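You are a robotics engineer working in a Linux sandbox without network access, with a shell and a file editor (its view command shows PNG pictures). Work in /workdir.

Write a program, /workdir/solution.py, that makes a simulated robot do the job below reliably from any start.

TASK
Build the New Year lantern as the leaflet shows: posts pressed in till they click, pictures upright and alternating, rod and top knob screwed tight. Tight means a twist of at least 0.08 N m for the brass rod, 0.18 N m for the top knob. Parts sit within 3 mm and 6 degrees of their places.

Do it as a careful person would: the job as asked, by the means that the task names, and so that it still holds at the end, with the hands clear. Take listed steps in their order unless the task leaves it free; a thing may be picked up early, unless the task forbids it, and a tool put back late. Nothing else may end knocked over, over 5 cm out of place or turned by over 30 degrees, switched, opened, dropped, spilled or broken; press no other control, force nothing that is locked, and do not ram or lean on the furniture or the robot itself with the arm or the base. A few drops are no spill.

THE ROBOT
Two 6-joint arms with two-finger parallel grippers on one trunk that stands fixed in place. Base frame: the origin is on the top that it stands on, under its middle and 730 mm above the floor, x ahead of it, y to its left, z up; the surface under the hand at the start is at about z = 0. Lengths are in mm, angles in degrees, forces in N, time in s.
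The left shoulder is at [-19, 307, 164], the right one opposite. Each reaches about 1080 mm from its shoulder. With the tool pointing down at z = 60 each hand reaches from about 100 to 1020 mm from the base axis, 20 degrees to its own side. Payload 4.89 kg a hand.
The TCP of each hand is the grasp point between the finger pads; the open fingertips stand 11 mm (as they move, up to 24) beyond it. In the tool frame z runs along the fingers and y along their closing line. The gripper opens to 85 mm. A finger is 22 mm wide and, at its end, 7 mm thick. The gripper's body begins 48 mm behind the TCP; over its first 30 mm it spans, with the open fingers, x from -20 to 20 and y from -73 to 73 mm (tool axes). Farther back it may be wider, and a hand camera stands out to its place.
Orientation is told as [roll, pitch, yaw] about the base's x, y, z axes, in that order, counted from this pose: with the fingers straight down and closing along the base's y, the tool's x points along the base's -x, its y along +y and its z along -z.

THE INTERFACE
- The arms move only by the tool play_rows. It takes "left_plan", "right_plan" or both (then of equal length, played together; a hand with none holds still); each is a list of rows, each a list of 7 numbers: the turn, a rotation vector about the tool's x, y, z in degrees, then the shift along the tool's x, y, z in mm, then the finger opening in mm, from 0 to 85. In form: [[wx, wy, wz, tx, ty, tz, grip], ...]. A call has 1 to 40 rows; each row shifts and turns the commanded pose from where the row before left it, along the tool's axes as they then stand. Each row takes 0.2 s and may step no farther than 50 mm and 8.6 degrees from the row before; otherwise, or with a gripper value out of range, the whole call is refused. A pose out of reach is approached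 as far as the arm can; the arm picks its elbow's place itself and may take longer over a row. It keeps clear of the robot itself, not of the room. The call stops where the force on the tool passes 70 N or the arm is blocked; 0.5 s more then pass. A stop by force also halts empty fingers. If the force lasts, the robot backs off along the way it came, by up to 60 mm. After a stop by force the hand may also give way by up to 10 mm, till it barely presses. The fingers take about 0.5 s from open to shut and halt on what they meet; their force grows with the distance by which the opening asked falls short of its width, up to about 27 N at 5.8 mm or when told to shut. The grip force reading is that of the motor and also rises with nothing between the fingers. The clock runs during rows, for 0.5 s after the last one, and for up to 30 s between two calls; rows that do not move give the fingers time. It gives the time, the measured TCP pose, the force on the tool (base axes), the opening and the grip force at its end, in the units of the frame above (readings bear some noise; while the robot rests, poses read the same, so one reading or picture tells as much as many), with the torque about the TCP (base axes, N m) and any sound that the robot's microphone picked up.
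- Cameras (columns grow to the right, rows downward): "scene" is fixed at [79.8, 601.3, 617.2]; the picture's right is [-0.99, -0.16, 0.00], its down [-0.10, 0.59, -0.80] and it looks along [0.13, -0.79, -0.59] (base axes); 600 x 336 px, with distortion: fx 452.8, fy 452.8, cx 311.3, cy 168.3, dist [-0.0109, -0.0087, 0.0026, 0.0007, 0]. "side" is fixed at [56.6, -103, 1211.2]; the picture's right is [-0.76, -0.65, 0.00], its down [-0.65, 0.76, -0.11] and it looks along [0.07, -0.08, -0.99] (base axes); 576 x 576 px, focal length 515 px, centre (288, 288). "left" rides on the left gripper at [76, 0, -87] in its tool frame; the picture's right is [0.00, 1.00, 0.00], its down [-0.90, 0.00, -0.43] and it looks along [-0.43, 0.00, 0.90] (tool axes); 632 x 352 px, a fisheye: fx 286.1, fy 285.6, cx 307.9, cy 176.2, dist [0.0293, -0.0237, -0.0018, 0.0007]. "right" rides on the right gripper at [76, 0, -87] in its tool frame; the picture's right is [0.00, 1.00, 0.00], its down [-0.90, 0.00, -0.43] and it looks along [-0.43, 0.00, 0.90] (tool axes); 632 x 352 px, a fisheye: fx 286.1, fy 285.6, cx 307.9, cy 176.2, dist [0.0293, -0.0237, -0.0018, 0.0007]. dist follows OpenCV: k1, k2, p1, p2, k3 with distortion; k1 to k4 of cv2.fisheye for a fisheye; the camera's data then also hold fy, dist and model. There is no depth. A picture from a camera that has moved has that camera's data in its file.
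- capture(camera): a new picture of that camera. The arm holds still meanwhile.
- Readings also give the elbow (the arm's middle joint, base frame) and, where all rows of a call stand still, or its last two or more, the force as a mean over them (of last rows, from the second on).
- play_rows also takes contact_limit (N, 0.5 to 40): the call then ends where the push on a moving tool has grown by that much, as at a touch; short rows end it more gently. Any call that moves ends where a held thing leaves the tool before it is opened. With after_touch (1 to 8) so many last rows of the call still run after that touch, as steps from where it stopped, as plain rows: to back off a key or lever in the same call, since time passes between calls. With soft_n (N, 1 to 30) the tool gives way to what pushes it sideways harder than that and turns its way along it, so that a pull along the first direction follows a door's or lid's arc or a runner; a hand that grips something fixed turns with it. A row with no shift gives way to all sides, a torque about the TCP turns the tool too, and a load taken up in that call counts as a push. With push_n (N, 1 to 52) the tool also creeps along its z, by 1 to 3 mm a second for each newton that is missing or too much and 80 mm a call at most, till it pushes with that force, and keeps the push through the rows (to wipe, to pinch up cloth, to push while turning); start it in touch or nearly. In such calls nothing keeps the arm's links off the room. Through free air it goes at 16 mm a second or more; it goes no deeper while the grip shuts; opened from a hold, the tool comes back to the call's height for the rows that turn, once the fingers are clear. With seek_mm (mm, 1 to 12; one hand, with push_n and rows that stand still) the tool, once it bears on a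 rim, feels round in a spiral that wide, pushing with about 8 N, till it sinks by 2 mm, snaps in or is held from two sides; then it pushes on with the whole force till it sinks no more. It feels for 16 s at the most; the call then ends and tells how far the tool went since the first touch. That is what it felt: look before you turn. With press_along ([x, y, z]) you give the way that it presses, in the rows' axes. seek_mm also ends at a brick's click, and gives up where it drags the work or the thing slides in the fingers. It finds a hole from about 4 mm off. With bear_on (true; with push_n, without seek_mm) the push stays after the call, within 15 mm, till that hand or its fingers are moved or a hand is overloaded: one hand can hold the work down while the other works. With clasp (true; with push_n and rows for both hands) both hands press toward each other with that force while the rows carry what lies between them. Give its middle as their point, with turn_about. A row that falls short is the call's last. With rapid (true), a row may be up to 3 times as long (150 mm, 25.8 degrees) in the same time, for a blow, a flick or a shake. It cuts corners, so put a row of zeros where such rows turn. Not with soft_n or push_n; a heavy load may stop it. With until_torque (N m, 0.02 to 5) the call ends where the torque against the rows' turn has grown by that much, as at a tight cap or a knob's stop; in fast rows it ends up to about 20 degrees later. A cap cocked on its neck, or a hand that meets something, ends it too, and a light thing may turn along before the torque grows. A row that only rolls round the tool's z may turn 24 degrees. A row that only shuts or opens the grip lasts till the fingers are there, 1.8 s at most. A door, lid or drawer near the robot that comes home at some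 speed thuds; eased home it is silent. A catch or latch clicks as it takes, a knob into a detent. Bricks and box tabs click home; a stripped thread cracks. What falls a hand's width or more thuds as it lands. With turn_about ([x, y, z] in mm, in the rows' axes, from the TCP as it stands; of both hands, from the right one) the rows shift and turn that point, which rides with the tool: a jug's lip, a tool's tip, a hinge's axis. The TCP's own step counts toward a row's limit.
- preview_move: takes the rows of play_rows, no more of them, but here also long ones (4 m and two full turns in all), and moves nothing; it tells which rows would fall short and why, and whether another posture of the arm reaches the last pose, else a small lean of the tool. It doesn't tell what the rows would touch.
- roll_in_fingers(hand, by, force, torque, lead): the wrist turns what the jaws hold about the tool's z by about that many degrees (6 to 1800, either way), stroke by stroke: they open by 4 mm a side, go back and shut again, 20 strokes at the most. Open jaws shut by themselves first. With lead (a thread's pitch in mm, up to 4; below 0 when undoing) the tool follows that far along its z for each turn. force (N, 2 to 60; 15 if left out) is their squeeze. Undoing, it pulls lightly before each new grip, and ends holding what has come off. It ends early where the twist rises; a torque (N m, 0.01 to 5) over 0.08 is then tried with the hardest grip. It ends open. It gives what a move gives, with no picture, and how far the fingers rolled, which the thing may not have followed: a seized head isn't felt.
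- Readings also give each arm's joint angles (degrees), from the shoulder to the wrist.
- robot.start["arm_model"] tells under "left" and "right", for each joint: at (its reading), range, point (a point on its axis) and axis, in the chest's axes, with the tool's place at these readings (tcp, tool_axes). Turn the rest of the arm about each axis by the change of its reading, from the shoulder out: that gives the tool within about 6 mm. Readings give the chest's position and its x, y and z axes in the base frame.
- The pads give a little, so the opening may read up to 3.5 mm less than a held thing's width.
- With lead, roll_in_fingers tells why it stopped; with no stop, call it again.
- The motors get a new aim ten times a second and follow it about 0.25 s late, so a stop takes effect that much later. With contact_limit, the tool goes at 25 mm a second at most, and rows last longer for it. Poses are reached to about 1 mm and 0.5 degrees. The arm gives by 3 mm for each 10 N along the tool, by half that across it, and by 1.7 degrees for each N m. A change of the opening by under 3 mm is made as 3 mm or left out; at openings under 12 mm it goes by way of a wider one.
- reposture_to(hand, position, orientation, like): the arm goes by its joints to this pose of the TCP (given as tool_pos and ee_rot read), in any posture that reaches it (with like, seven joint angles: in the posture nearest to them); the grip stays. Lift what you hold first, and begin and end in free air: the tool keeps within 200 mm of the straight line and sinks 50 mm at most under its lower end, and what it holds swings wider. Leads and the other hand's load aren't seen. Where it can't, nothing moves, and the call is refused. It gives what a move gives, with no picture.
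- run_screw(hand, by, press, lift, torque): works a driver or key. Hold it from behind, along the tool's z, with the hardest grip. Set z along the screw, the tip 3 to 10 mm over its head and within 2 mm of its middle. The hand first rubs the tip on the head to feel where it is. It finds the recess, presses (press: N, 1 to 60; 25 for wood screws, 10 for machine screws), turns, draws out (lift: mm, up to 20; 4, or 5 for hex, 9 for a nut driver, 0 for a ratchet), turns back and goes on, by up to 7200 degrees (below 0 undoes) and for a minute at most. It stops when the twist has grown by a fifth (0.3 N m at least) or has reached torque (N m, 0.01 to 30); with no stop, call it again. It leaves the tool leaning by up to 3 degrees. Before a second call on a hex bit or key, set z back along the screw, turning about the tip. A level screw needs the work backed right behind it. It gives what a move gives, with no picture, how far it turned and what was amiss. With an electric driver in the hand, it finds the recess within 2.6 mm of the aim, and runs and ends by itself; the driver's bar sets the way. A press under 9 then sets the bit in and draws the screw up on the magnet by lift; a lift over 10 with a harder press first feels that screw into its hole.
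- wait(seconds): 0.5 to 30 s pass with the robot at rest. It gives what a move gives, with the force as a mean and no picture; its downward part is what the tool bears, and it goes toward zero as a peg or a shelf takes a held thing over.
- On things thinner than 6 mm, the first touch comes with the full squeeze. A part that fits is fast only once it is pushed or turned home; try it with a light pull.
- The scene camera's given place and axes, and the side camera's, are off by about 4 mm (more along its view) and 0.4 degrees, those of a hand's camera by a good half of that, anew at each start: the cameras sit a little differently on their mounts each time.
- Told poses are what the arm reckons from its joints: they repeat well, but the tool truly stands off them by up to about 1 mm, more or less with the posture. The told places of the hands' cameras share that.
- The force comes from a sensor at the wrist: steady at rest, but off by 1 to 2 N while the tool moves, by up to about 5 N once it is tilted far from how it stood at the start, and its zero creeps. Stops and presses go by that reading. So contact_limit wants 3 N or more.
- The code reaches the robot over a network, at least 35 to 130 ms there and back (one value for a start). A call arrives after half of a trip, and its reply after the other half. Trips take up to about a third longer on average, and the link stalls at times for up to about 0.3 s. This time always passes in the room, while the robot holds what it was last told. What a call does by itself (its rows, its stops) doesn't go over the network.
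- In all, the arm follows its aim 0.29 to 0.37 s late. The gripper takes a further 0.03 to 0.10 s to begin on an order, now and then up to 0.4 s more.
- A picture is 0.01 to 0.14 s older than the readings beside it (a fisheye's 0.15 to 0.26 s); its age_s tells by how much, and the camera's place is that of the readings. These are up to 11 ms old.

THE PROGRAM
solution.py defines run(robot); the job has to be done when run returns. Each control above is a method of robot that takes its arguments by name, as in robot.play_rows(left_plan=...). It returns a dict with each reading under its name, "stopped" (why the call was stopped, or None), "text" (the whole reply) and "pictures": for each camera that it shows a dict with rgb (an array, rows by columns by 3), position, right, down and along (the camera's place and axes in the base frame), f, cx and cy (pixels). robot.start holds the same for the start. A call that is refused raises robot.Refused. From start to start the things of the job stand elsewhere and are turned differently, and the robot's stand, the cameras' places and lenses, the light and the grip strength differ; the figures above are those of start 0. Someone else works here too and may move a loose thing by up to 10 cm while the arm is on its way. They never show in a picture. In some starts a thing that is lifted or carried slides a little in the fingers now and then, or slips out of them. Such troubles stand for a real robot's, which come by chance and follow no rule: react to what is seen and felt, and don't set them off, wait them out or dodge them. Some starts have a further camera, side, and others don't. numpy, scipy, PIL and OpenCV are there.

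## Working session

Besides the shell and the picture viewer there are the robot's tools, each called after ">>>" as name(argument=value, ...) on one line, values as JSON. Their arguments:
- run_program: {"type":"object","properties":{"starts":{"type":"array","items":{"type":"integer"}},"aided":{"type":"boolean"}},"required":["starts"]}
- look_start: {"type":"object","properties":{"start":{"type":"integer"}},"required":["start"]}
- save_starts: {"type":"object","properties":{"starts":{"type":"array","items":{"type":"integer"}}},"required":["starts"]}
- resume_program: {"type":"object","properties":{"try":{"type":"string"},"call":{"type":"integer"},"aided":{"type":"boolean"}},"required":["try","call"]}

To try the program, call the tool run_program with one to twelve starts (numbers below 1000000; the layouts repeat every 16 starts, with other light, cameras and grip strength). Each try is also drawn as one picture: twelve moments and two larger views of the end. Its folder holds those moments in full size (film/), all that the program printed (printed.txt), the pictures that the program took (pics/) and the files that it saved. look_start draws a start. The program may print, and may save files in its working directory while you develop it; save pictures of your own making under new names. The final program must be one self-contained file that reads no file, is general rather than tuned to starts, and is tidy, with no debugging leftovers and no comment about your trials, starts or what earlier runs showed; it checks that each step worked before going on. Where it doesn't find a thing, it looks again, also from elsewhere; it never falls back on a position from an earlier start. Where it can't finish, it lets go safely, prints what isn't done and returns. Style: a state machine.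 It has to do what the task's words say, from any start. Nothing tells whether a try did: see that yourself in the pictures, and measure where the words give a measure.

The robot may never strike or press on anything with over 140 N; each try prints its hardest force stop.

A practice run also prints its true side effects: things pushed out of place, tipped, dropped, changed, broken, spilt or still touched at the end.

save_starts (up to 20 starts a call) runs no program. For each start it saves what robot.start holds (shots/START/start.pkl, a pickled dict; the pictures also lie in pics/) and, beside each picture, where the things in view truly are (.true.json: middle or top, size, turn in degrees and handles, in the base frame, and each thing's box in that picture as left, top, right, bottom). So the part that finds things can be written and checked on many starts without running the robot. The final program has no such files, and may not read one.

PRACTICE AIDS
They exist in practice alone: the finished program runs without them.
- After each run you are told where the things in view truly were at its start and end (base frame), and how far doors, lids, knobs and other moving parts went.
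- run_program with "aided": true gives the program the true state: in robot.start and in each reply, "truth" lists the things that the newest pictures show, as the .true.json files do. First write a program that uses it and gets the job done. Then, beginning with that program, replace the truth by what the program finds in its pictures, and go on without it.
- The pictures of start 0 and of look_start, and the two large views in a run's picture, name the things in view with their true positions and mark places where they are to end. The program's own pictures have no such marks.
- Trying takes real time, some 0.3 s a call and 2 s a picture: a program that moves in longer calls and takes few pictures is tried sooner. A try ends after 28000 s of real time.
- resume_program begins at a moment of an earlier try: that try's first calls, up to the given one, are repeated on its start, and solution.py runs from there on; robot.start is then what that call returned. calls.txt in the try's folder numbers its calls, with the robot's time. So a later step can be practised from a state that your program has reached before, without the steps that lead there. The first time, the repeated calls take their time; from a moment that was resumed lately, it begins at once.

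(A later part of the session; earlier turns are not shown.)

>>> run_program(starts=[134,135,136,137,138,139,140,141,142,143,144,145], aided=false)

```text
start 134: the program ran to its end; ended at 1547 s after 474 calls; force stops 0; side effects: none; picture: runs/042_start134/film.png
truly, at the start (base frame, mm): lantern base middle [308.0, -433.0, 19.0], turned 6.0 degrees; light ring middle [159.0, -917.0, 10.0], turned -95.0 degrees; shade tube middle [21.0, -292.0, 35.0], turned -141.0 degrees; lantern crown middle [421.0, -212.0, 5.0], turned 93.0 degrees; blossom pane middle [225.0, -130.0, 69.0], turned 0.0 degrees; blossom pane middle [225.0, -166.0, 69.0], turned 0.0 degrees; blossom pane middle [225.0, -202.0, 69.0], turned 0.0 degrees; bamboo pane middle [225.0, -238.0, 69.0], turned 0.0 degrees; bamboo pane middle [225.0, -274.0, 69.0], turned 0.0 degrees; bamboo pane middle [225.0, -310.0, 69.0], turned 0.0 degrees; lantern roof middle [428.0, -677.0, 28.0], turned -90.0 degrees; jade ring middle [495.0, -816.0, 5.0], turned -88.0 degrees; brass rod middle [266.0, -750.0, 92.0], turned -163.0 degrees; lantern post middle [210.0, -640.0, 69.0], turned -163.0 degrees; lantern post middle [221.0, -678.0, 69.0], turned -163.0 degrees; lantern post middle [233.0, -717.0, 69.0], turned -163.0 degrees
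truly, at the end (base frame, mm): lantern base middle [430.0, -431.0, 19.0], turned 132.0 degrees; light ring middle [430.0, -432.0, 36.0], turned 56.0 degrees; shade tube middle [430.0, -433.0, 71.0], turned 51.0 degrees; lantern crown middle [431.0, -431.0, 121.0], turned -108.0 degrees; blossom pane middle [418.0, -372.0, 77.0], turned 11.0 degrees; blossom pane middle [385.0, -472.0, 77.0], turned 132.0 degrees; blossom pane middle [488.0, -450.0, 77.0], turned -108.0 degrees; bamboo pane middle [442.0, -491.0, 77.0], turned 12.0 degrees; bamboo pane middle [373.0, -413.0, 77.0], turned -108.0 degrees; bamboo pane middle [476.0, -391.0, 77.0], turned -49.0 degrees; lantern roof middle [430.0, -431.0, 154.0], turned -168.0 degrees; jade ring middle [430.0, -431.0, 187.0], turned -106.0 degrees; brass rod middle [430.0, -431.0, 114.0], turned 172.0 degrees; lantern post middle [408.0, -498.0, 74.0], turned 130.0 degrees; lantern post middle [362.0, -445.0, 74.0], turned 57.0 degrees; lantern post middle [477.0, -483.0, 74.0], turned 72.0 degrees
Trouble: the base is not where it was.
Trouble: the light ring slipped out of the fingers.
Trouble: the bamboo pane slipped out of the fingers.
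The lantern is built.

start 135: the program ran to its end; ended at 1598 s after 459 calls; force stops 0; side effects: none; picture: runs/042_start135/film.png
truly, at the start (base frame, mm): lantern base middle [162.0, -169.0, 19.0], turned 20.0 degrees; light ring middle [112.0, -548.0, 10.0], turned -140.0 degrees; shade tube middle [131.0, 196.0, 35.0], turned 132.0 degrees; lantern crown middle [420.0, -114.0, 5.0], turned 174.0 degrees; blossom pane middle [306.0, 193.0, 69.0], turned -10.0 degrees; blossom pane middle [299.0, 158.0, 69.0], turned -10.0 degrees; blossom pane middle [293.0, 122.0, 69.0], turned -10.0 degrees; bamboo pane middle [286.0, 87.0, 69.0], turned -10.0 degrees; bamboo pane middle [280.0, 51.0, 69.0], turned -10.0 degrees; bamboo pane middle [273.0, 16.0, 69.0], turned -10.0 degrees; lantern roof middle [434.0, -348.0, 28.0], turned -84.0 degrees; jade ring middle [32.0, -313.0, 5.0], turned -100.0 degrees; brass rod middle [240.0, -452.0, 92.0], turned -179.0 degrees; lantern post middle [215.0, -330.0, 69.0], turned -179.0 degrees; lantern post middle [216.0, -370.0, 69.0], turned -179.0 degrees; lantern post middle [217.0, -410.0, 69.0], turned -179.0 degrees
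truly, at the end (base frame, mm): lantern base middle [539.0, -540.0, 19.0], turned 136.0 degrees; light ring middle [539.0, -540.0, 36.0], turned -98.0 degrees; shade tube middle [538.0, -540.0, 71.0], turned 44.0 degrees; lantern crown middle [540.0, -540.0, 121.0], turned -104.0 degrees; blossom pane middle [581.0, -496.0, 77.0], turned -44.0 degrees; blossom pane middle [557.0, -598.0, 77.0], turned 16.0 degrees; blossom pane middle [481.0, -526.0, 77.0], turned -104.0 degrees; bamboo pane middle [497.0, -584.0, 77.0], turned -44.0 degrees; bamboo pane middle [522.0, -482.0, 77.0], turned 16.0 degrees; bamboo pane middle [598.0, -555.0, 77.0], turned -104.0 degrees; lantern roof middle [540.0, -540.0, 154.0], turned -164.0 degrees; jade ring middle [539.0, -540.0, 187.0], turned -12.0 degrees; brass rod middle [539.0, -540.0, 114.0], turned 149.0 degrees; lantern post middle [472.0, -560.0, 74.0], turned 62.0 degrees; lantern post middle [590.0, -588.0, 74.0], turned 91.0 degrees; lantern post middle [556.0, -472.0, 74.0], turned 92.0 degrees
Trouble: the jade ring is not where it was.
Trouble: the arm did not get through.
The lantern is built.

start 136: the program ran to its end; ended at 1487 s after 439 calls; force stops 0; side effects: none; picture: runs/042_start136/film.png
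truly, at the start (base frame, mm): lantern base middle [372.0, -363.0, 19.0], turned -1.0 degrees; light ring middle [45.0, -744.0, 10.0], turned -96.0 degrees; shade tube middle [335.0, -204.0, 35.0], turned 126.0 degrees; lantern crown middle [391.0, -24.0, 5.0], turned -69.0 degrees; blossom pane middle [58.0, -113.0, 69.0], turned 35.0 degrees; blossom pane middle [79.0, -142.0, 69.0], turned 35.0 degrees; blossom pane middle [100.0, -171.0, 69.0], turned 35.0 degrees; bamboo pane middle [121.0, -201.0, 69.0], turned 35.0 degrees; bamboo pane middle [143.0, -227.0, 69.0], turned 35.0 degrees; bamboo pane middle [163.0, -259.0, 69.0], turned 35.0 degrees; lantern roof middle [380.0, -657.0, 28.0], turned -83.0 degrees; jade ring middle [393.0, -830.0, 5.0], turned 62.0 degrees; brass rod middle [192.0, -656.0, 92.0], turned 169.0 degrees; lantern post middle [193.0, -532.0, 69.0], turned 169.0 degrees; lantern post middle [186.0, -572.0, 69.0], turned 169.0 degrees; lantern post middle [178.0, -611.0, 69.0], turned 169.0 degrees
truly, at the end (base frame, mm): lantern base middle [408.0, -325.0, 19.0], turned -8.0 degrees; light ring middle [408.0, -325.0, 36.0], turned -119.0 degrees; shade tube middle [407.0, -325.0, 71.0], turned -17.0 degrees; lantern crown middle [408.0, -326.0, 121.0], turned 52.0 degrees; blossom pane middle [464.0, -303.0, 77.0], turned -67.0 degrees; blossom pane middle [399.0, -386.0, 77.0], turned -8.0 degrees; blossom pane middle [360.0, -288.0, 77.0], turned 52.0 degrees; bamboo pane middle [456.0, -363.0, 77.0], turned 52.0 degrees; bamboo pane middle [352.0, -348.0, 77.0], turned -67.0 degrees; bamboo pane middle [416.0, -265.0, 77.0], turned -8.0 degrees; lantern roof middle [408.0, -326.0, 154.0], turned -128.0 degrees; jade ring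 middle [408.0, -325.0, 187.0], turned -22.0 degrees; brass rod middle [408.0, -325.0, 114.0], turned -176.0 degrees; lantern post middle [477.0, -335.0, 74.0], turned 22.0 degrees; lantern post middle [434.0, -390.0, 74.0], turned 98.0 degrees; lantern post middle [381.0, -261.0, 74.0], turned 99.0 degrees
The lantern is built.

start 137: the program ran to its end; ended at 1556 s after 468 calls; force stops 0; side effects: none; picture: runs/042_start137/film.png
truly, at the start (base frame, mm): lantern base middle [254.0, -374.0, 19.0], turned -164.0 degrees; light ring middle [315.0, -803.0, 10.0], turned 137.0 degrees; shade tube middle [61.0, -204.0, 35.0], turned 80.0 degrees; lantern crown middle [466.0, -4.0, 5.0], turned -95.0 degrees; blossom pane middle [205.0, -4.0, 69.0], turned 5.0 degrees; blossom pane middle [208.0, -40.0, 69.0], turned 5.0 degrees; blossom pane middle [211.0, -76.0, 69.0], turned 5.0 degrees; bamboo pane middle [214.0, -112.0, 69.0], turned 5.0 degrees; bamboo pane middle [217.0, -148.0, 69.0], turned 5.0 degrees; bamboo pane middle [220.0, -184.0, 69.0], turned 5.0 degrees; lantern roof middle [407.0, -606.0, 28.0], turned -87.0 degrees; jade ring middle [221.0, -773.0, 5.0], turned 74.0 degrees; brass rod middle [233.0, -692.0, 92.0], turned 178.0 degrees; lantern post middle [215.0, -569.0, 69.0], turned 178.0 degrees; lantern post middle [213.0, -609.0, 69.0], turned 178.0 degrees; lantern post middle [212.0, -649.0, 69.0], turned 178.0 degrees
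truly, at the end (base frame, mm): lantern base middle [398.0, -273.0, 19.0], turned 0.0 degrees; light ring middle [398.0, -274.0, 36.0], turned -118.0 degrees; shade tube middle [399.0, -274.0, 71.0], turned -175.0 degrees; lantern crown middle [398.0, -274.0, 121.0], turned 60.0 degrees; blossom pane middle [398.0, -213.0, 77.0], turned 0.0 degrees; blossom pane middle [346.0, -305.0, 77.0], turned -60.0 degrees; blossom pane middle [450.0, -304.0, 77.0], turned 60.0 degrees; bamboo pane middle [398.0, -334.0, 77.0], turned 0.0 degrees; bamboo pane middle [345.0, -243.0, 77.0], turned 60.0 degrees; bamboo pane middle [450.0, -243.0, 77.0], turned -59.0 degrees; lantern roof middle [398.0, -274.0, 154.0], turned -120.0 degrees; jade ring middle [397.0, -273.0, 187.0], turned 68.0 degrees; brass rod middle [398.0, -273.0, 114.0], turned 169.0 degrees; lantern post middle [468.0, -273.0, 74.0], turned -150.0 degrees; lantern post middle [328.0, -274.0, 74.0], turned 105.0 degrees; lantern post middle [433.0, -334.0, 74.0], turned 90.0 degrees
Trouble: the base is not where it was.
The lantern is built.

start 138: the program ran to its end; ended at 1755 s after 523 calls; force stops 0; side effects: none; picture: runs/042_start138/film.png
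truly, at the start (base frame, mm): lantern base middle [320.0, -655.0, 19.0], turned -158.0 degrees; light ring middle [32.0, -1041.0, 10.0], turned 113.0 degrees; shade tube middle [312.0, -208.0, 35.0], turned 109.0 degrees; lantern crown middle [410.0, -394.0, 5.0], turned 6.0 degrees; blossom pane middle [204.0, -293.0, 69.0], turned 2.0 degrees; blossom pane middle [205.0, -329.0, 69.0], turned 2.0 degrees; blossom pane middle [206.0, -365.0, 69.0], turned 2.0 degrees; bamboo pane middle [207.0, -401.0, 69.0], turned 2.0 degrees; bamboo pane middle [208.0, -437.0, 69.0], turned 2.0 degrees; bamboo pane middle [209.0, -473.0, 69.0], turned 2.0 degrees; lantern roof middle [402.0, -895.0, 28.0], turned -86.0 degrees; jade ring middle [180.0, -989.0, 5.0], turned 65.0 degrees; brass rod middle [123.0, -843.0, 92.0], turned -172.0 degrees; lantern post middle [84.0, -725.0, 69.0], turned -172.0 degrees; lantern post middle [90.0, -765.0, 69.0], turned -172.0 degrees; lantern post middle [95.0, -805.0, 69.0], turned -172.0 degrees
truly, at the end (base frame, mm): lantern base middle [298.0, -693.0, 19.0], turned -157.0 degrees; light ring middle [298.0, -693.0, 36.0], turned -73.0 degrees; shade tube middle [298.0, -694.0, 71.0], turned 42.0 degrees; lantern crown middle [298.0, -694.0, 121.0], turned -157.0 degrees; blossom pane middle [274.0, -638.0, 77.0], turned -156.0 degrees; blossom pane middle [262.0, -742.0, 77.0], turned -37.0 degrees; blossom pane middle [359.0, -700.0, 77.0], turned 83.0 degrees; bamboo pane middle [322.0, -749.0, 77.0], turned -156.0 degrees; bamboo pane middle [334.0, -644.0, 77.0], turned -37.0 degrees; bamboo pane middle [239.0, -686.0, 77.0], turned 83.0 degrees; lantern roof middle [298.0, -694.0, 154.0], turned 144.0 degrees; jade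 ring middle [298.0, -694.0, 187.0], turned 0.0 degrees; brass rod middle [298.0, -693.0, 114.0], turned 123.0 degrees; lantern post middle [363.0, -665.0, 74.0], turned 144.0 degrees; lantern post middle [242.0, -652.0, 74.0], turned 53.0 degrees; lantern post middle [355.0, -735.0, 74.0], turned 67.0 degrees
Trouble: the base is not where it was.
The lantern is built.

start 139: the program ran to its end; ended at 1370 s after 417 calls; force stops 0; side effects: none; picture: runs/042_start139/film.png
truly, at the start (base frame, mm): lantern base middle [303.0, -537.0, 19.0], turned -178.0 degrees; light ring middle [223.0, -975.0, 10.0], turned 176.0 degrees; shade tube middle [327.0, -167.0, 35.0], turned -85.0 degrees; lantern crown middle [353.0, -329.0, 5.0], turned 86.0 degrees; blossom pane middle [203.0, -190.0, 69.0], turned -6.0 degrees; blossom pane middle [199.0, -225.0, 69.0], turned -6.0 degrees; blossom pane middle [196.0, -261.0, 69.0], turned -6.0 degrees; bamboo pane middle [192.0, -297.0, 69.0], turned -6.0 degrees; bamboo pane middle [189.0, -333.0, 69.0], turned -6.0 degrees; bamboo pane middle [185.0, -369.0, 69.0], turned -6.0 degrees; lantern roof middle [407.0, -773.0, 28.0], turned 80.0 degrees; jade ring middle [297.0, -1018.0, 5.0], turned 34.0 degrees; brass rod middle [185.0, -804.0, 92.0], turned 170.0 degrees; lantern post middle [186.0, -680.0, 69.0], turned 170.0 degrees; lantern post middle [178.0, -720.0, 69.0], turned 170.0 degrees; lantern post middle [171.0, -759.0, 69.0], turned 170.0 degrees
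truly, at the end (base frame, mm): lantern base middle [407.0, -540.0, 19.0], turned 122.0 degrees; light ring middle [408.0, -540.0, 36.0], turned -79.0 degrees; shade tube middle [407.0, -539.0, 71.0], turned -174.0 degrees; lantern crown middle [407.0, -540.0, 121.0], turned -59.0 degrees; blossom pane middle [355.0, -571.0, 77.0], turned -58.0 degrees; blossom pane middle [406.0, -479.0, 77.0], turned 1.0 degrees; blossom pane middle [461.0, -569.0, 77.0], turned 61.0 degrees; bamboo pane middle [459.0, -507.0, 77.0], turned -59.0 degrees; bamboo pane middle [409.0, -600.0, 77.0], turned 2.0 degrees; bamboo pane middle [354.0, -511.0, 77.0], turned -118.0 degrees; lantern roof middle [408.0, -540.0, 154.0], turned 2.0 degrees; jade ring middle [408.0, -539.0, 187.0], turned -65.0 degrees; brass rod middle [407.0, -540.0, 114.0], turned 148.0 degrees; lantern post middle [440.0, -478.0, 74.0], turned 122.0 degrees; lantern post middle [374.0, -601.0, 74.0], turned 46.0 degrees; lantern post middle [337.0, -542.0, 74.0], turned 62.0 degrees
The lantern is built.

start 140: the program ran to its end; ended at 1511 s after 454 calls; force stops 0; side effects: none; picture: runs/042_start140/film.png
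truly, at the start (base frame, mm): lantern base middle [278.0, -410.0, 19.0], turned 16.0 degrees; light ring middle [335.0, -829.0, 10.0], turned 162.0 degrees; shade tube middle [143.0, -162.0, 35.0], turned -77.0 degrees; lantern crown middle [414.0, -49.0, 5.0], turned 149.0 degrees; blossom pane middle [245.0, -93.0, 69.0], turned -4.0 degrees; blossom pane middle [242.0, -129.0, 69.0], turned -4.0 degrees; blossom pane middle [240.0, -165.0, 69.0], turned -4.0 degrees; bamboo pane middle [238.0, -201.0, 69.0], turned -4.0 degrees; bamboo pane middle [235.0, -237.0, 69.0], turned -4.0 degrees; bamboo pane middle [233.0, -273.0, 69.0], turned -4.0 degrees; lantern roof middle [420.0, -655.0, 28.0], turned -90.0 degrees; jade ring middle [107.0, -673.0, 5.0], turned -85.0 degrees; brass rod middle [222.0, -685.0, 92.0], turned 163.0 degrees; lantern post middle [236.0, -562.0, 69.0], turned 163.0 degrees; lantern post middle [225.0, -600.0, 69.0], turned 163.0 degrees; lantern post middle [213.0, -639.0, 69.0], turned 163.0 degrees
truly, at the end (base frame, mm): lantern base middle [391.0, -277.0, 19.0], turned -171.0 degrees; light ring middle [390.0, -278.0, 36.0], turned 51.0 degrees; shade tube middle [390.0, -278.0, 71.0], turned 35.0 degrees; lantern crown middle [391.0, -278.0, 121.0], turned 9.0 degrees; blossom pane middle [381.0, -218.0, 77.0], turned 9.0 degrees; blossom pane middle [343.0, -316.0, 77.0], turned -51.0 degrees; blossom pane middle [447.0, -300.0, 77.0], turned -112.0 degrees; bamboo pane middle [400.0, -338.0, 77.0], turned -171.0 degrees; bamboo pane middle [437.0, -239.0, 77.0], turned -50.0 degrees; bamboo pane middle [334.0, -255.0, 77.0], turned 69.0 degrees; lantern roof middle [391.0, -278.0, 154.0], turned -111.0 degrees; jade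 ring middle [390.0, -278.0, 187.0], turned -92.0 degrees; brass rod middle [391.0, -277.0, 114.0], turned -168.0 degrees; lantern post middle [460.0, -267.0, 74.0], turned 158.0 degrees; lantern post middle [365.0, -343.0, 74.0], turned 112.0 degrees; lantern post middle [347.0, -223.0, 74.0], turned 111.0 degrees
Trouble: the shade tube is not where it was.
The lantern is built.

start 141: the program ran to its end; ended at 1363 s after 412 calls; force stops 0; side effects: none; picture: runs/042_start141/film.png
truly, at the start (base frame, mm): lantern base middle [320.0, -465.0, 19.0], turned -12.0 degrees; light ring middle [100.0, -815.0, 10.0], turned 152.0 degrees; shade tube middle [67.0, -210.0, 35.0], turned -100.0 degrees; lantern crown middle [499.0, -240.0, 5.0], turned -8.0 degrees; blossom pane middle [225.0, -130.0, 69.0], turned 0.0 degrees; blossom pane middle [225.0, -166.0, 69.0], turned 0.0 degrees; blossom pane middle [225.0, -202.0, 69.0], turned 0.0 degrees; bamboo pane middle [225.0, -238.0, 69.0], turned 0.0 degrees; bamboo pane middle [225.0, -274.0, 69.0], turned 0.0 degrees; bamboo pane middle [225.0, -310.0, 69.0], turned 0.0 degrees; lantern roof middle [443.0, -690.0, 28.0], turned -92.0 degrees; jade ring middle [89.0, -684.0, 5.0], turned -33.0 degrees; brass rod middle [244.0, -779.0, 92.0], turned 176.0 degrees; lantern post middle [231.0, -656.0, 69.0], turned 176.0 degrees; lantern post middle [228.0, -695.0, 69.0], turned 176.0 degrees; lantern post middle [225.0, -735.0, 69.0], turned 176.0 degrees
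truly, at the end (base frame, mm): lantern base middle [427.0, -466.0, 19.0], turned -133.0 degrees; light ring middle [426.0, -466.0, 36.0], turned 154.0 degrees; shade tube middle [425.0, -467.0, 71.0], turned -143.0 degrees; lantern crown middle [427.0, -467.0, 121.0], turned -12.0 degrees; blossom pane middle [440.0, -407.0, 77.0], turned -12.0 degrees; blossom pane middle [369.0, -484.0, 77.0], turned -73.0 degrees; blossom pane middle [471.0, -508.0, 77.0], turned -133.0 degrees; bamboo pane middle [414.0, -526.0, 77.0], turned -13.0 degrees; bamboo pane middle [484.0, -448.0, 77.0], turned 108.0 degrees; bamboo pane middle [382.0, -426.0, 77.0], turned 47.0 degrees; lantern roof middle [427.0, -466.0, 154.0], turned 168.0 degrees; jade ring middle [426.0, -466.0, 187.0], turned -59.0 degrees; brass rod middle [427.0, -466.0, 114.0], turned 163.0 degrees; lantern post middle [495.0, -482.0, 74.0], turned 136.0 degrees; lantern post middle [448.0, -533.0, 74.0], turned 62.0 degrees; lantern post middle [474.0, -415.0, 74.0], turned 93.0 degrees
The lantern is built.

start 142: the program ran to its end; ended at 1493 s after 470 calls; force stops 0; side effects: none; picture: runs/042_start142/film.png
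truly, at the start (base frame, mm): lantern base middle [293.0, -459.0, 19.0], turned -81.0 degrees; light ring middle [361.0, -908.0, 10.0], turned -54.0 degrees; shade tube middle [141.0, -269.0, 35.0], turned 98.0 degrees; lantern crown middle [383.0, -73.0, 5.0], turned 99.0 degrees; blossom pane middle [227.0, -138.0, 69.0], turned 2.0 degrees; blossom pane middle [228.0, -174.0, 69.0], turned 2.0 degrees; blossom pane middle [230.0, -210.0, 69.0], turned 2.0 degrees; bamboo pane middle [231.0, -246.0, 69.0], turned 2.0 degrees; bamboo pane middle [232.0, -282.0, 69.0], turned 2.0 degrees; bamboo pane middle [233.0, -318.0, 69.0], turned 2.0 degrees; lantern roof middle [420.0, -705.0, 28.0], turned -90.0 degrees; jade ring middle [248.0, -811.0, 5.0], turned -152.0 degrees; brass rod middle [258.0, -741.0, 92.0], turned -174.0 degrees; lantern post middle [222.0, -622.0, 69.0], turned -174.0 degrees; lantern post middle [226.0, -662.0, 69.0], turned -174.0 degrees; lantern post middle [231.0, -701.0, 69.0], turned -174.0 degrees
truly, at the end (base frame, mm): lantern base middle [394.0, -291.0, 19.0], turned 157.0 degrees; light ring middle [394.0, -291.0, 36.0], turned -67.0 degrees; shade tube middle [394.0, -290.0, 71.0], turned 16.0 degrees; lantern crown middle [395.0, -291.0, 121.0], turned 98.0 degrees; blossom pane middle [418.0, -235.0, 77.0], turned -22.0 degrees; blossom pane middle [431.0, -338.0, 77.0], turned 38.0 degrees; blossom pane middle [334.0, -299.0, 77.0], turned -82.0 degrees; bamboo pane middle [371.0, -346.0, 77.0], turned -22.0 degrees; bamboo pane middle [357.0, -243.0, 77.0], turned 37.0 degrees; bamboo pane middle [455.0, -283.0, 77.0], turned -83.0 degrees; lantern roof middle [394.0, -290.0, 154.0], turned -143.0 degrees; jade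 ring middle [394.0, -292.0, 187.0], turned 147.0 degrees; brass rod middle [394.0, -291.0, 114.0], turned -175.0 degrees; lantern post middle [385.0, -221.0, 74.0], turned -140.0 degrees; lantern post middle [459.0, -318.0, 74.0], turned 110.0 degrees; lantern post middle [339.0, -333.0, 74.0], turned 99.0 degrees
Trouble: the light ring slipped out of the fingers.
The lantern is built.

start 143: the program ran to its end; ended at 2441 s after 887 calls; force stops 0; side effects: none; picture: runs/042_start143/film.png
truly, at the start (base frame, mm): lantern base middle [405.0, -464.0, 19.0], turned 155.0 degrees; light ring middle [506.0, -870.0, 10.0], turned -63.0 degrees; shade tube middle [286.0, -74.0, 35.0], turned -109.0 degrees; lantern crown middle [442.0, -239.0, 5.0], turned -88.0 degrees; blossom pane middle [181.0, -135.0, 69.0], turned 5.0 degrees; blossom pane middle [184.0, -171.0, 69.0], turned 5.0 degrees; blossom pane middle [188.0, -207.0, 69.0], turned 5.0 degrees; bamboo pane middle [191.0, -242.0, 69.0], turned 5.0 degrees; bamboo pane middle [194.0, -278.0, 69.0], turned 5.0 degrees; bamboo pane middle [197.0, -314.0, 69.0], turned 5.0 degrees; lantern roof middle [421.0, -707.0, 28.0], turned -91.0 degrees; jade ring middle [351.0, -909.0, 5.0], turned 136.0 degrees; brass rod middle [148.0, -732.0, 92.0], turned 150.0 degrees; lantern post middle [190.0, -615.0, 69.0], turned 150.0 degrees; lantern post middle [170.0, -650.0, 69.0], turned 150.0 degrees; lantern post middle [150.0, -685.0, 69.0], turned 150.0 degrees
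truly, at the end (base frame, mm): lantern base middle [417.0, -479.0, 19.0], turned -90.0 degrees; light ring middle [417.0, -479.0, 36.0], turned 42.0 degrees; shade tube middle [418.0, -479.0, 71.0], turned 161.0 degrees; lantern crown middle [418.0, -480.0, 121.0], turned 90.0 degrees; blossom pane middle [387.0, -532.0, 77.0], turned -29.0 degrees; blossom pane middle [387.0, -427.0, 77.0], turned 30.0 degrees; blossom pane middle [478.0, -479.0, 77.0], turned 91.0 degrees; bamboo pane middle [448.0, -427.0, 77.0], turned -30.0 degrees; bamboo pane middle [357.0, -480.0, 77.0], turned -89.0 degrees; bamboo pane middle [448.0, -532.0, 77.0], turned 30.0 degrees; lantern roof middle [417.0, -479.0, 154.0], turned -150.0 degrees; jade ring middle [417.0, -479.0, 187.0], turned 107.0 degrees; brass rod middle [417.0, -479.0, 114.0], turned 160.0 degrees; lantern post middle [478.0, -514.0, 74.0], turned 121.0 degrees; lantern post middle [357.0, -445.0, 74.0], turned 73.0 degrees; lantern post middle [417.0, -409.0, 74.0], turned 77.0 degrees
Trouble: the base is not where it was.
Trouble: the top knob slipped out of the fingers.
The top knob was not found.
Trouble: the top knob has not been seen.
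Trouble: the top knob does not come tight.
Trouble: the top knob had to be pushed aside.
Trouble: the top knob slipped out of the fingers.
Trouble: the top knob does not go in.
Trouble: the top knob does not come tight.
Trouble: the top knob cannot be reached as it seemed.
Not done: the top knob is not in place.

start 144: the program ran to its end; ended at 1727 s after 541 calls; force stops 0; side effects: none; picture: runs/042_start144/film.png
truly, at the start (base frame, mm): lantern base middle [122.0, -184.0, 19.0], turned -47.0 degrees; light ring middle [448.0, -590.0, 10.0], turned -169.0 degrees; shade tube middle [398.0, 117.0, 35.0], turned -174.0 degrees; lantern crown middle [388.0, -148.0, 5.0], turned -35.0 degrees; blossom pane middle [166.0, 166.0, 69.0], turned 34.0 degrees; blossom pane middle [186.0, 136.0, 69.0], turned 34.0 degrees; blossom pane middle [207.0, 106.0, 69.0], turned 34.0 degrees; bamboo pane middle [227.0, 77.0, 69.0], turned 34.0 degrees; bamboo pane middle [248.0, 47.0, 69.0], turned 34.0 degrees; bamboo pane middle [268.0, 17.0, 69.0], turned 34.0 degrees; lantern roof middle [417.0, -399.0, 28.0], turned -89.0 degrees; jade ring middle [210.0, -594.0, 5.0], turned -27.0 degrees; brass rod middle [247.0, -509.0, 92.0], turned 172.0 degrees; lantern post middle [242.0, -385.0, 69.0], turned 172.0 degrees; lantern post middle [237.0, -425.0, 69.0], turned 172.0 degrees; lantern post middle [231.0, -464.0, 69.0], turned 172.0 degrees
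truly, at the end (base frame, mm): lantern base middle [598.0, -526.0, 19.0], turned 69.0 degrees; light ring middle [597.0, -525.0, 36.0], turned 154.0 degrees; shade tube middle [597.0, -525.0, 71.0], turned 43.0 degrees; lantern crown middle [598.0, -526.0, 121.0], turned -171.0 degrees; blossom pane middle [541.0, -504.0, 77.0], turned -111.0 degrees; blossom pane middle [607.0, -586.0, 77.0], turned -170.0 degrees; blossom pane middle [644.0, -487.0, 77.0], turned -50.0 degrees; bamboo pane middle [551.0, -564.0, 77.0], turned -50.0 degrees; bamboo pane middle [654.0, -547.0, 77.0], turned -110.0 degrees; bamboo pane middle [588.0, -465.0, 77.0], turned 10.0 degrees; lantern roof middle [597.0, -525.0, 154.0], turned 129.0 degrees; jade ring middle [597.0, -525.0, 187.0], turned -134.0 degrees; brass rod middle [598.0, -526.0, 114.0], turned 143.0 degrees; lantern post middle [642.0, -580.0, 74.0], turned -95.0 degrees; lantern post middle [622.0, -460.0, 74.0], turned 14.0 degrees; lantern post middle [573.0, -591.0, 74.0], turned 174.0 degrees
Trouble: the base is not where it was.
Trouble: the crown is not between the fingers.
Trouble: the roof slipped out of the fingers.
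The lantern is built.

start 145: the program ran to its end; ended at 1560 s after 502 calls; force stops 0; side effects: none; picture: runs/042_start145/film.png
truly, at the start (base frame, mm): lantern base middle [378.0, -373.0, 19.0], turned 102.0 degrees; light ring middle [361.0, -788.0, 10.0], turned -98.0 degrees; shade tube middle [191.0, -41.0, 35.0], turned 0.0 degrees; lantern crown middle [405.0, 0.0, 5.0], turned -49.0 degrees; blossom pane middle [150.0, -109.0, 69.0], turned 1.0 degrees; blossom pane middle [150.0, -145.0, 69.0], turned 1.0 degrees; blossom pane middle [151.0, -181.0, 69.0], turned 1.0 degrees; bamboo pane middle [151.0, -217.0, 69.0], turned 1.0 degrees; bamboo pane middle [153.0, -251.0, 69.0], turned 1.0 degrees; bamboo pane middle [236.0, -290.0, 29.0], turned -180.0 degrees; lantern roof middle [428.0, -627.0, 28.0], turned -89.0 degrees; jade ring middle [112.0, -766.0, 5.0], turned -8.0 degrees; brass rod middle [172.0, -697.0, 92.0], turned 168.0 degrees; lantern post middle [174.0, -573.0, 69.0], turned 168.0 degrees; lantern post middle [166.0, -612.0, 69.0], turned 168.0 degrees; lantern post middle [158.0, -652.0, 69.0], turned 168.0 degrees
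truly, at the end (base frame, mm): lantern base middle [419.0, -359.0, 19.0], turned 41.0 degrees; light ring middle [419.0, -359.0, 36.0], turned -9.0 degrees; shade tube middle [419.0, -359.0, 71.0], turned -80.0 degrees; lantern crown middle [419.0, -359.0, 121.0], turned 101.0 degrees; blossom pane middle [399.0, -417.0, 77.0], turned -19.0 degrees; blossom pane middle [379.0, -313.0, 77.0], turned 41.0 degrees; blossom pane middle [479.0, -348.0, 77.0], turned -79.0 degrees; bamboo pane middle [459.0, -405.0, 77.0], turned 41.0 degrees; bamboo pane middle [439.0, -302.0, 77.0], turned -19.0 degrees; bamboo pane middle [360.0, -371.0, 77.0], turned 102.0 degrees; lantern roof middle [419.0, -359.0, 154.0], turned -139.0 degrees; jade ring middle [418.0, -359.0, 187.0], turned -86.0 degrees; brass rod middle [419.0, -359.0, 114.0], turned 171.0 degrees; lantern post middle [485.0, -382.0, 74.0], turned 71.0 degrees; lantern post middle [353.0, -337.0, 74.0], turned 115.0 degrees; lantern post middle [433.0, -428.0, 74.0], turned 87.0 degrees
Trouble: the rack is not where it was.
Trouble: the bamboo pane is not where it was.
Trouble: the jade ring slipped out of the fingers.
The lantern is built.
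```

```bash
cd /workdir; ls runs/042_start143 runs/042_start143/film | head -40; for s in $(seq 134 145); do f=runs/042_start$s/calls.txt; echo $s snaps=$(grep -c "snap" $f) tight=$(grep -c "torque asked" $f) crack=$(grep -ci "crack" $f) thud=$(grep -ci "thud" $f); done; tail -5 runs/042_start143/calls.txt | cut -c1-400
```

```text
runs/042_start143:
calls.txt
film
film.png
pics
printed.txt
solution.py

runs/042_start143/film:
00_0s.png
01_51s.png
02_114s.png
03_200s.png
04_338s.png
05_576s.png
06_804s.png
07_1105s.png
08_1525s.png
09_1830s.png
10_2137s.png
11_2441s.png
134 snaps=0 tight=0 crack=0 thud=0
135 snaps=0 tight=0 crack=0 thud=0
136 snaps=0 tight=0 crack=0 thud=0
137 snaps=0 tight=0 crack=0 thud=0
138 snaps=0 tight=0 crack=0 thud=0
139 snaps=0 tight=0 crack=0 thud=0
140 snaps=0 tight=0 crack=0 thud=0
141 snaps=0 tight=0 crack=0 thud=0
142 snaps=0 tight=0 crack=0 thud=0
143 snaps=0 tight=0 crack=0 thud=0
144 snaps=0 tight=0 crack=0 thud=0
145 snaps=0 tight=0 crack=0 thud=0
883 2435.7 s play_rows
884 2437.8 s play_rows
885 2437.8 s capture
886 2441.2 s play_rows
887 2441.3 s capture
```

View /workdir/runs/042_start143/film.png

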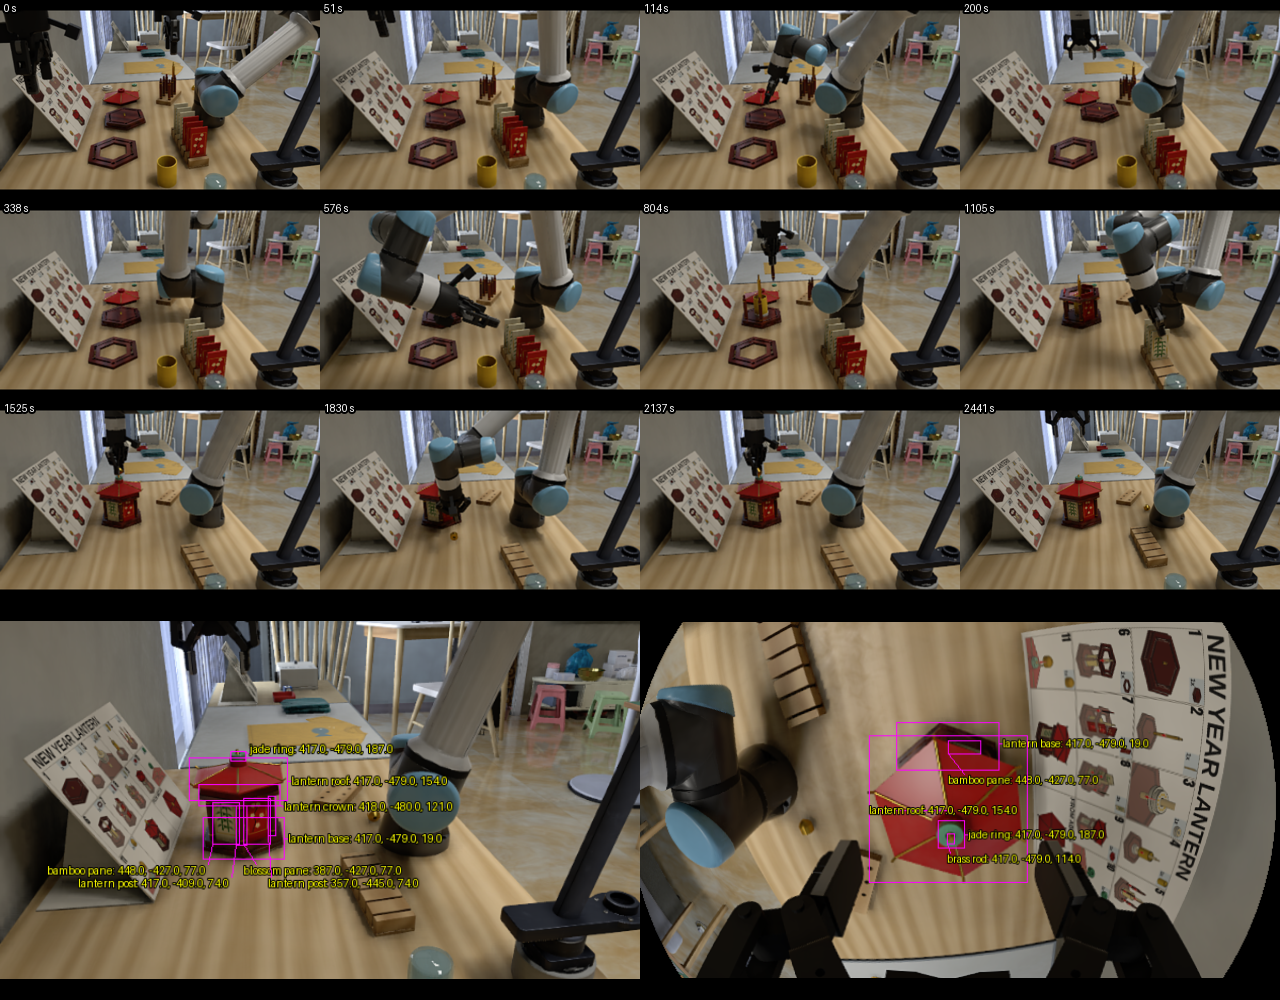

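```bash
cd /workdir; ls -la --time-style=full-iso runs/042_start134 runs/042_start143 | cut -c1-120; cmp solution.py runs/042_start134/solution.py && echo same; python - <<'E'
import glob, cv2, numpy as np
tiles=[]
for s in range(134,146):
    f=sorted(glob.glob(f'runs/042_start{s}/film/*.png'))[-1]
    im=cv2.imread(f)
    print(s,f,im.shape, sorted(glob.glob(f'runs/042_start{s}/pics/*.png'))[-1])
    im=cv2.resize(im,(640,360))
    cv2.putText(im,str(s),(8,28),0,0.9,(0,255,255),2)
    tiles.append(im)
cv2.imwrite('tmp/end042.png',np.vstack([np.hstack(tiles[i:i+3]) for i in range(0,12,3)]))
tiles=[]
for s in range(134,146):
    im=cv2.imread(sorted(glob.glob(f'runs/042_start{s}/pics/*.png'))[-1])
    im=cv2.resize(im,(632,352))
    cv2.putText(im,str(s),(8,28),0,0.9,(0,255,255),2)
    tiles.append(im)
cv2.imwrite('tmp/end042h.png',np.vstack([np.hstack(tiles[i:i+3]) for i in range(0,12,3)]))
E
```

```text
runs/042_start134:
total 1616
drwxr-xr-x   4 agent agent    4096 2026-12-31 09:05:10.817476073 +0000 .
drwxr-xr-x 165 agent agent    4096 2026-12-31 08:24:20.205372711 +0000 ..
-rw-r--r--   1 agent agent   10258 1970-01-01 00:00:00.000000000 +0000 calls.txt
drwxr-xr-x   2 agent agent    4096 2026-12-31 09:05:10.761476071 +0000 film
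-rw-r--r--   1 agent agent 1476924 1970-01-01 00:00:00.000000000 +0000 film.png
drwxr-xr-x   2 agent agent   12288 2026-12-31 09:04:34.574116841 +0000 pics
-rw-r--r--   1 agent agent     166 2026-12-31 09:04:34.585474545 +0000 printed.txt
-rw-r--r--   1 agent agent  133939 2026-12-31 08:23:41.404863959 +0000 solution.py

runs/042_start143:
total 1724
drwxr-xr-x   4 agent agent    4096 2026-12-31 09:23:08.085521511 +0000 .
drwxr-xr-x 165 agent agent    4096 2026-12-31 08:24:20.205372711 +0000 ..
-rw-r--r--   1 agent agent   19584 1970-01-01 00:00:00.000000000 +0000 calls.txt
drwxr-xr-x   2 agent agent    4096 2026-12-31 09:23:07.909521503 +0000 film
-rw-r--r--   1 agent agent 1566750 1970-01-01 00:00:00.000000000 +0000 film.png
drwxr-xr-x   2 agent agent   20480 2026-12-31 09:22:34.617867168 +0000 pics
-rw-r--r--   1 agent agent     472 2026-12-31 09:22:34.629520100 +0000 printed.txt
-rw-r--r--   1 agent agent  133939 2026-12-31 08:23:21.998742489 +0000 solution.py
same
134 runs/042_start134/film/11_1547s.png (400, 640, 3) runs/042_start134/pics/520_right.png
135 runs/042_start135/film/11_1598s.png (400, 640, 3) runs/042_start135/pics/507_right.png
136 runs/042_start136/film/11_1487s.png (400, 640, 3) runs/042_start136/pics/485_right.png
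137 runs/042_start137/film/11_1556s.png (400, 640, 3) runs/042_start137/pics/515_right.png
138 runs/042_start138/film/11_1755s.png (400, 640, 3) runs/042_start138/pics/574_right.png
139 runs/042_start139/film/11_1370s.png (400, 640, 3) runs/042_start139/pics/463_right.png
140 runs/042_start140/film/11_1511s.png (400, 640, 3) runs/042_start140/pics/500_right.png
141 runs/042_start141/film/11_1363s.png (400, 640, 3) runs/042_start141/pics/456_right.png
142 runs/042_start142/film/11_1493s.png (400, 640, 3) runs/042_start142/pics/516_right.png
143 runs/042_start143/film/11_2441s.png (400, 640, 3) runs/042_start143/pics/943_right.png
144 runs/042_start144/film/11_1727s.png (400, 640, 3) runs/042_start144/pics/591_right.png
145 runs/042_start145/film/11_1560s.png (400, 640, 3) runs/042_start145/pics/550_right.png
```

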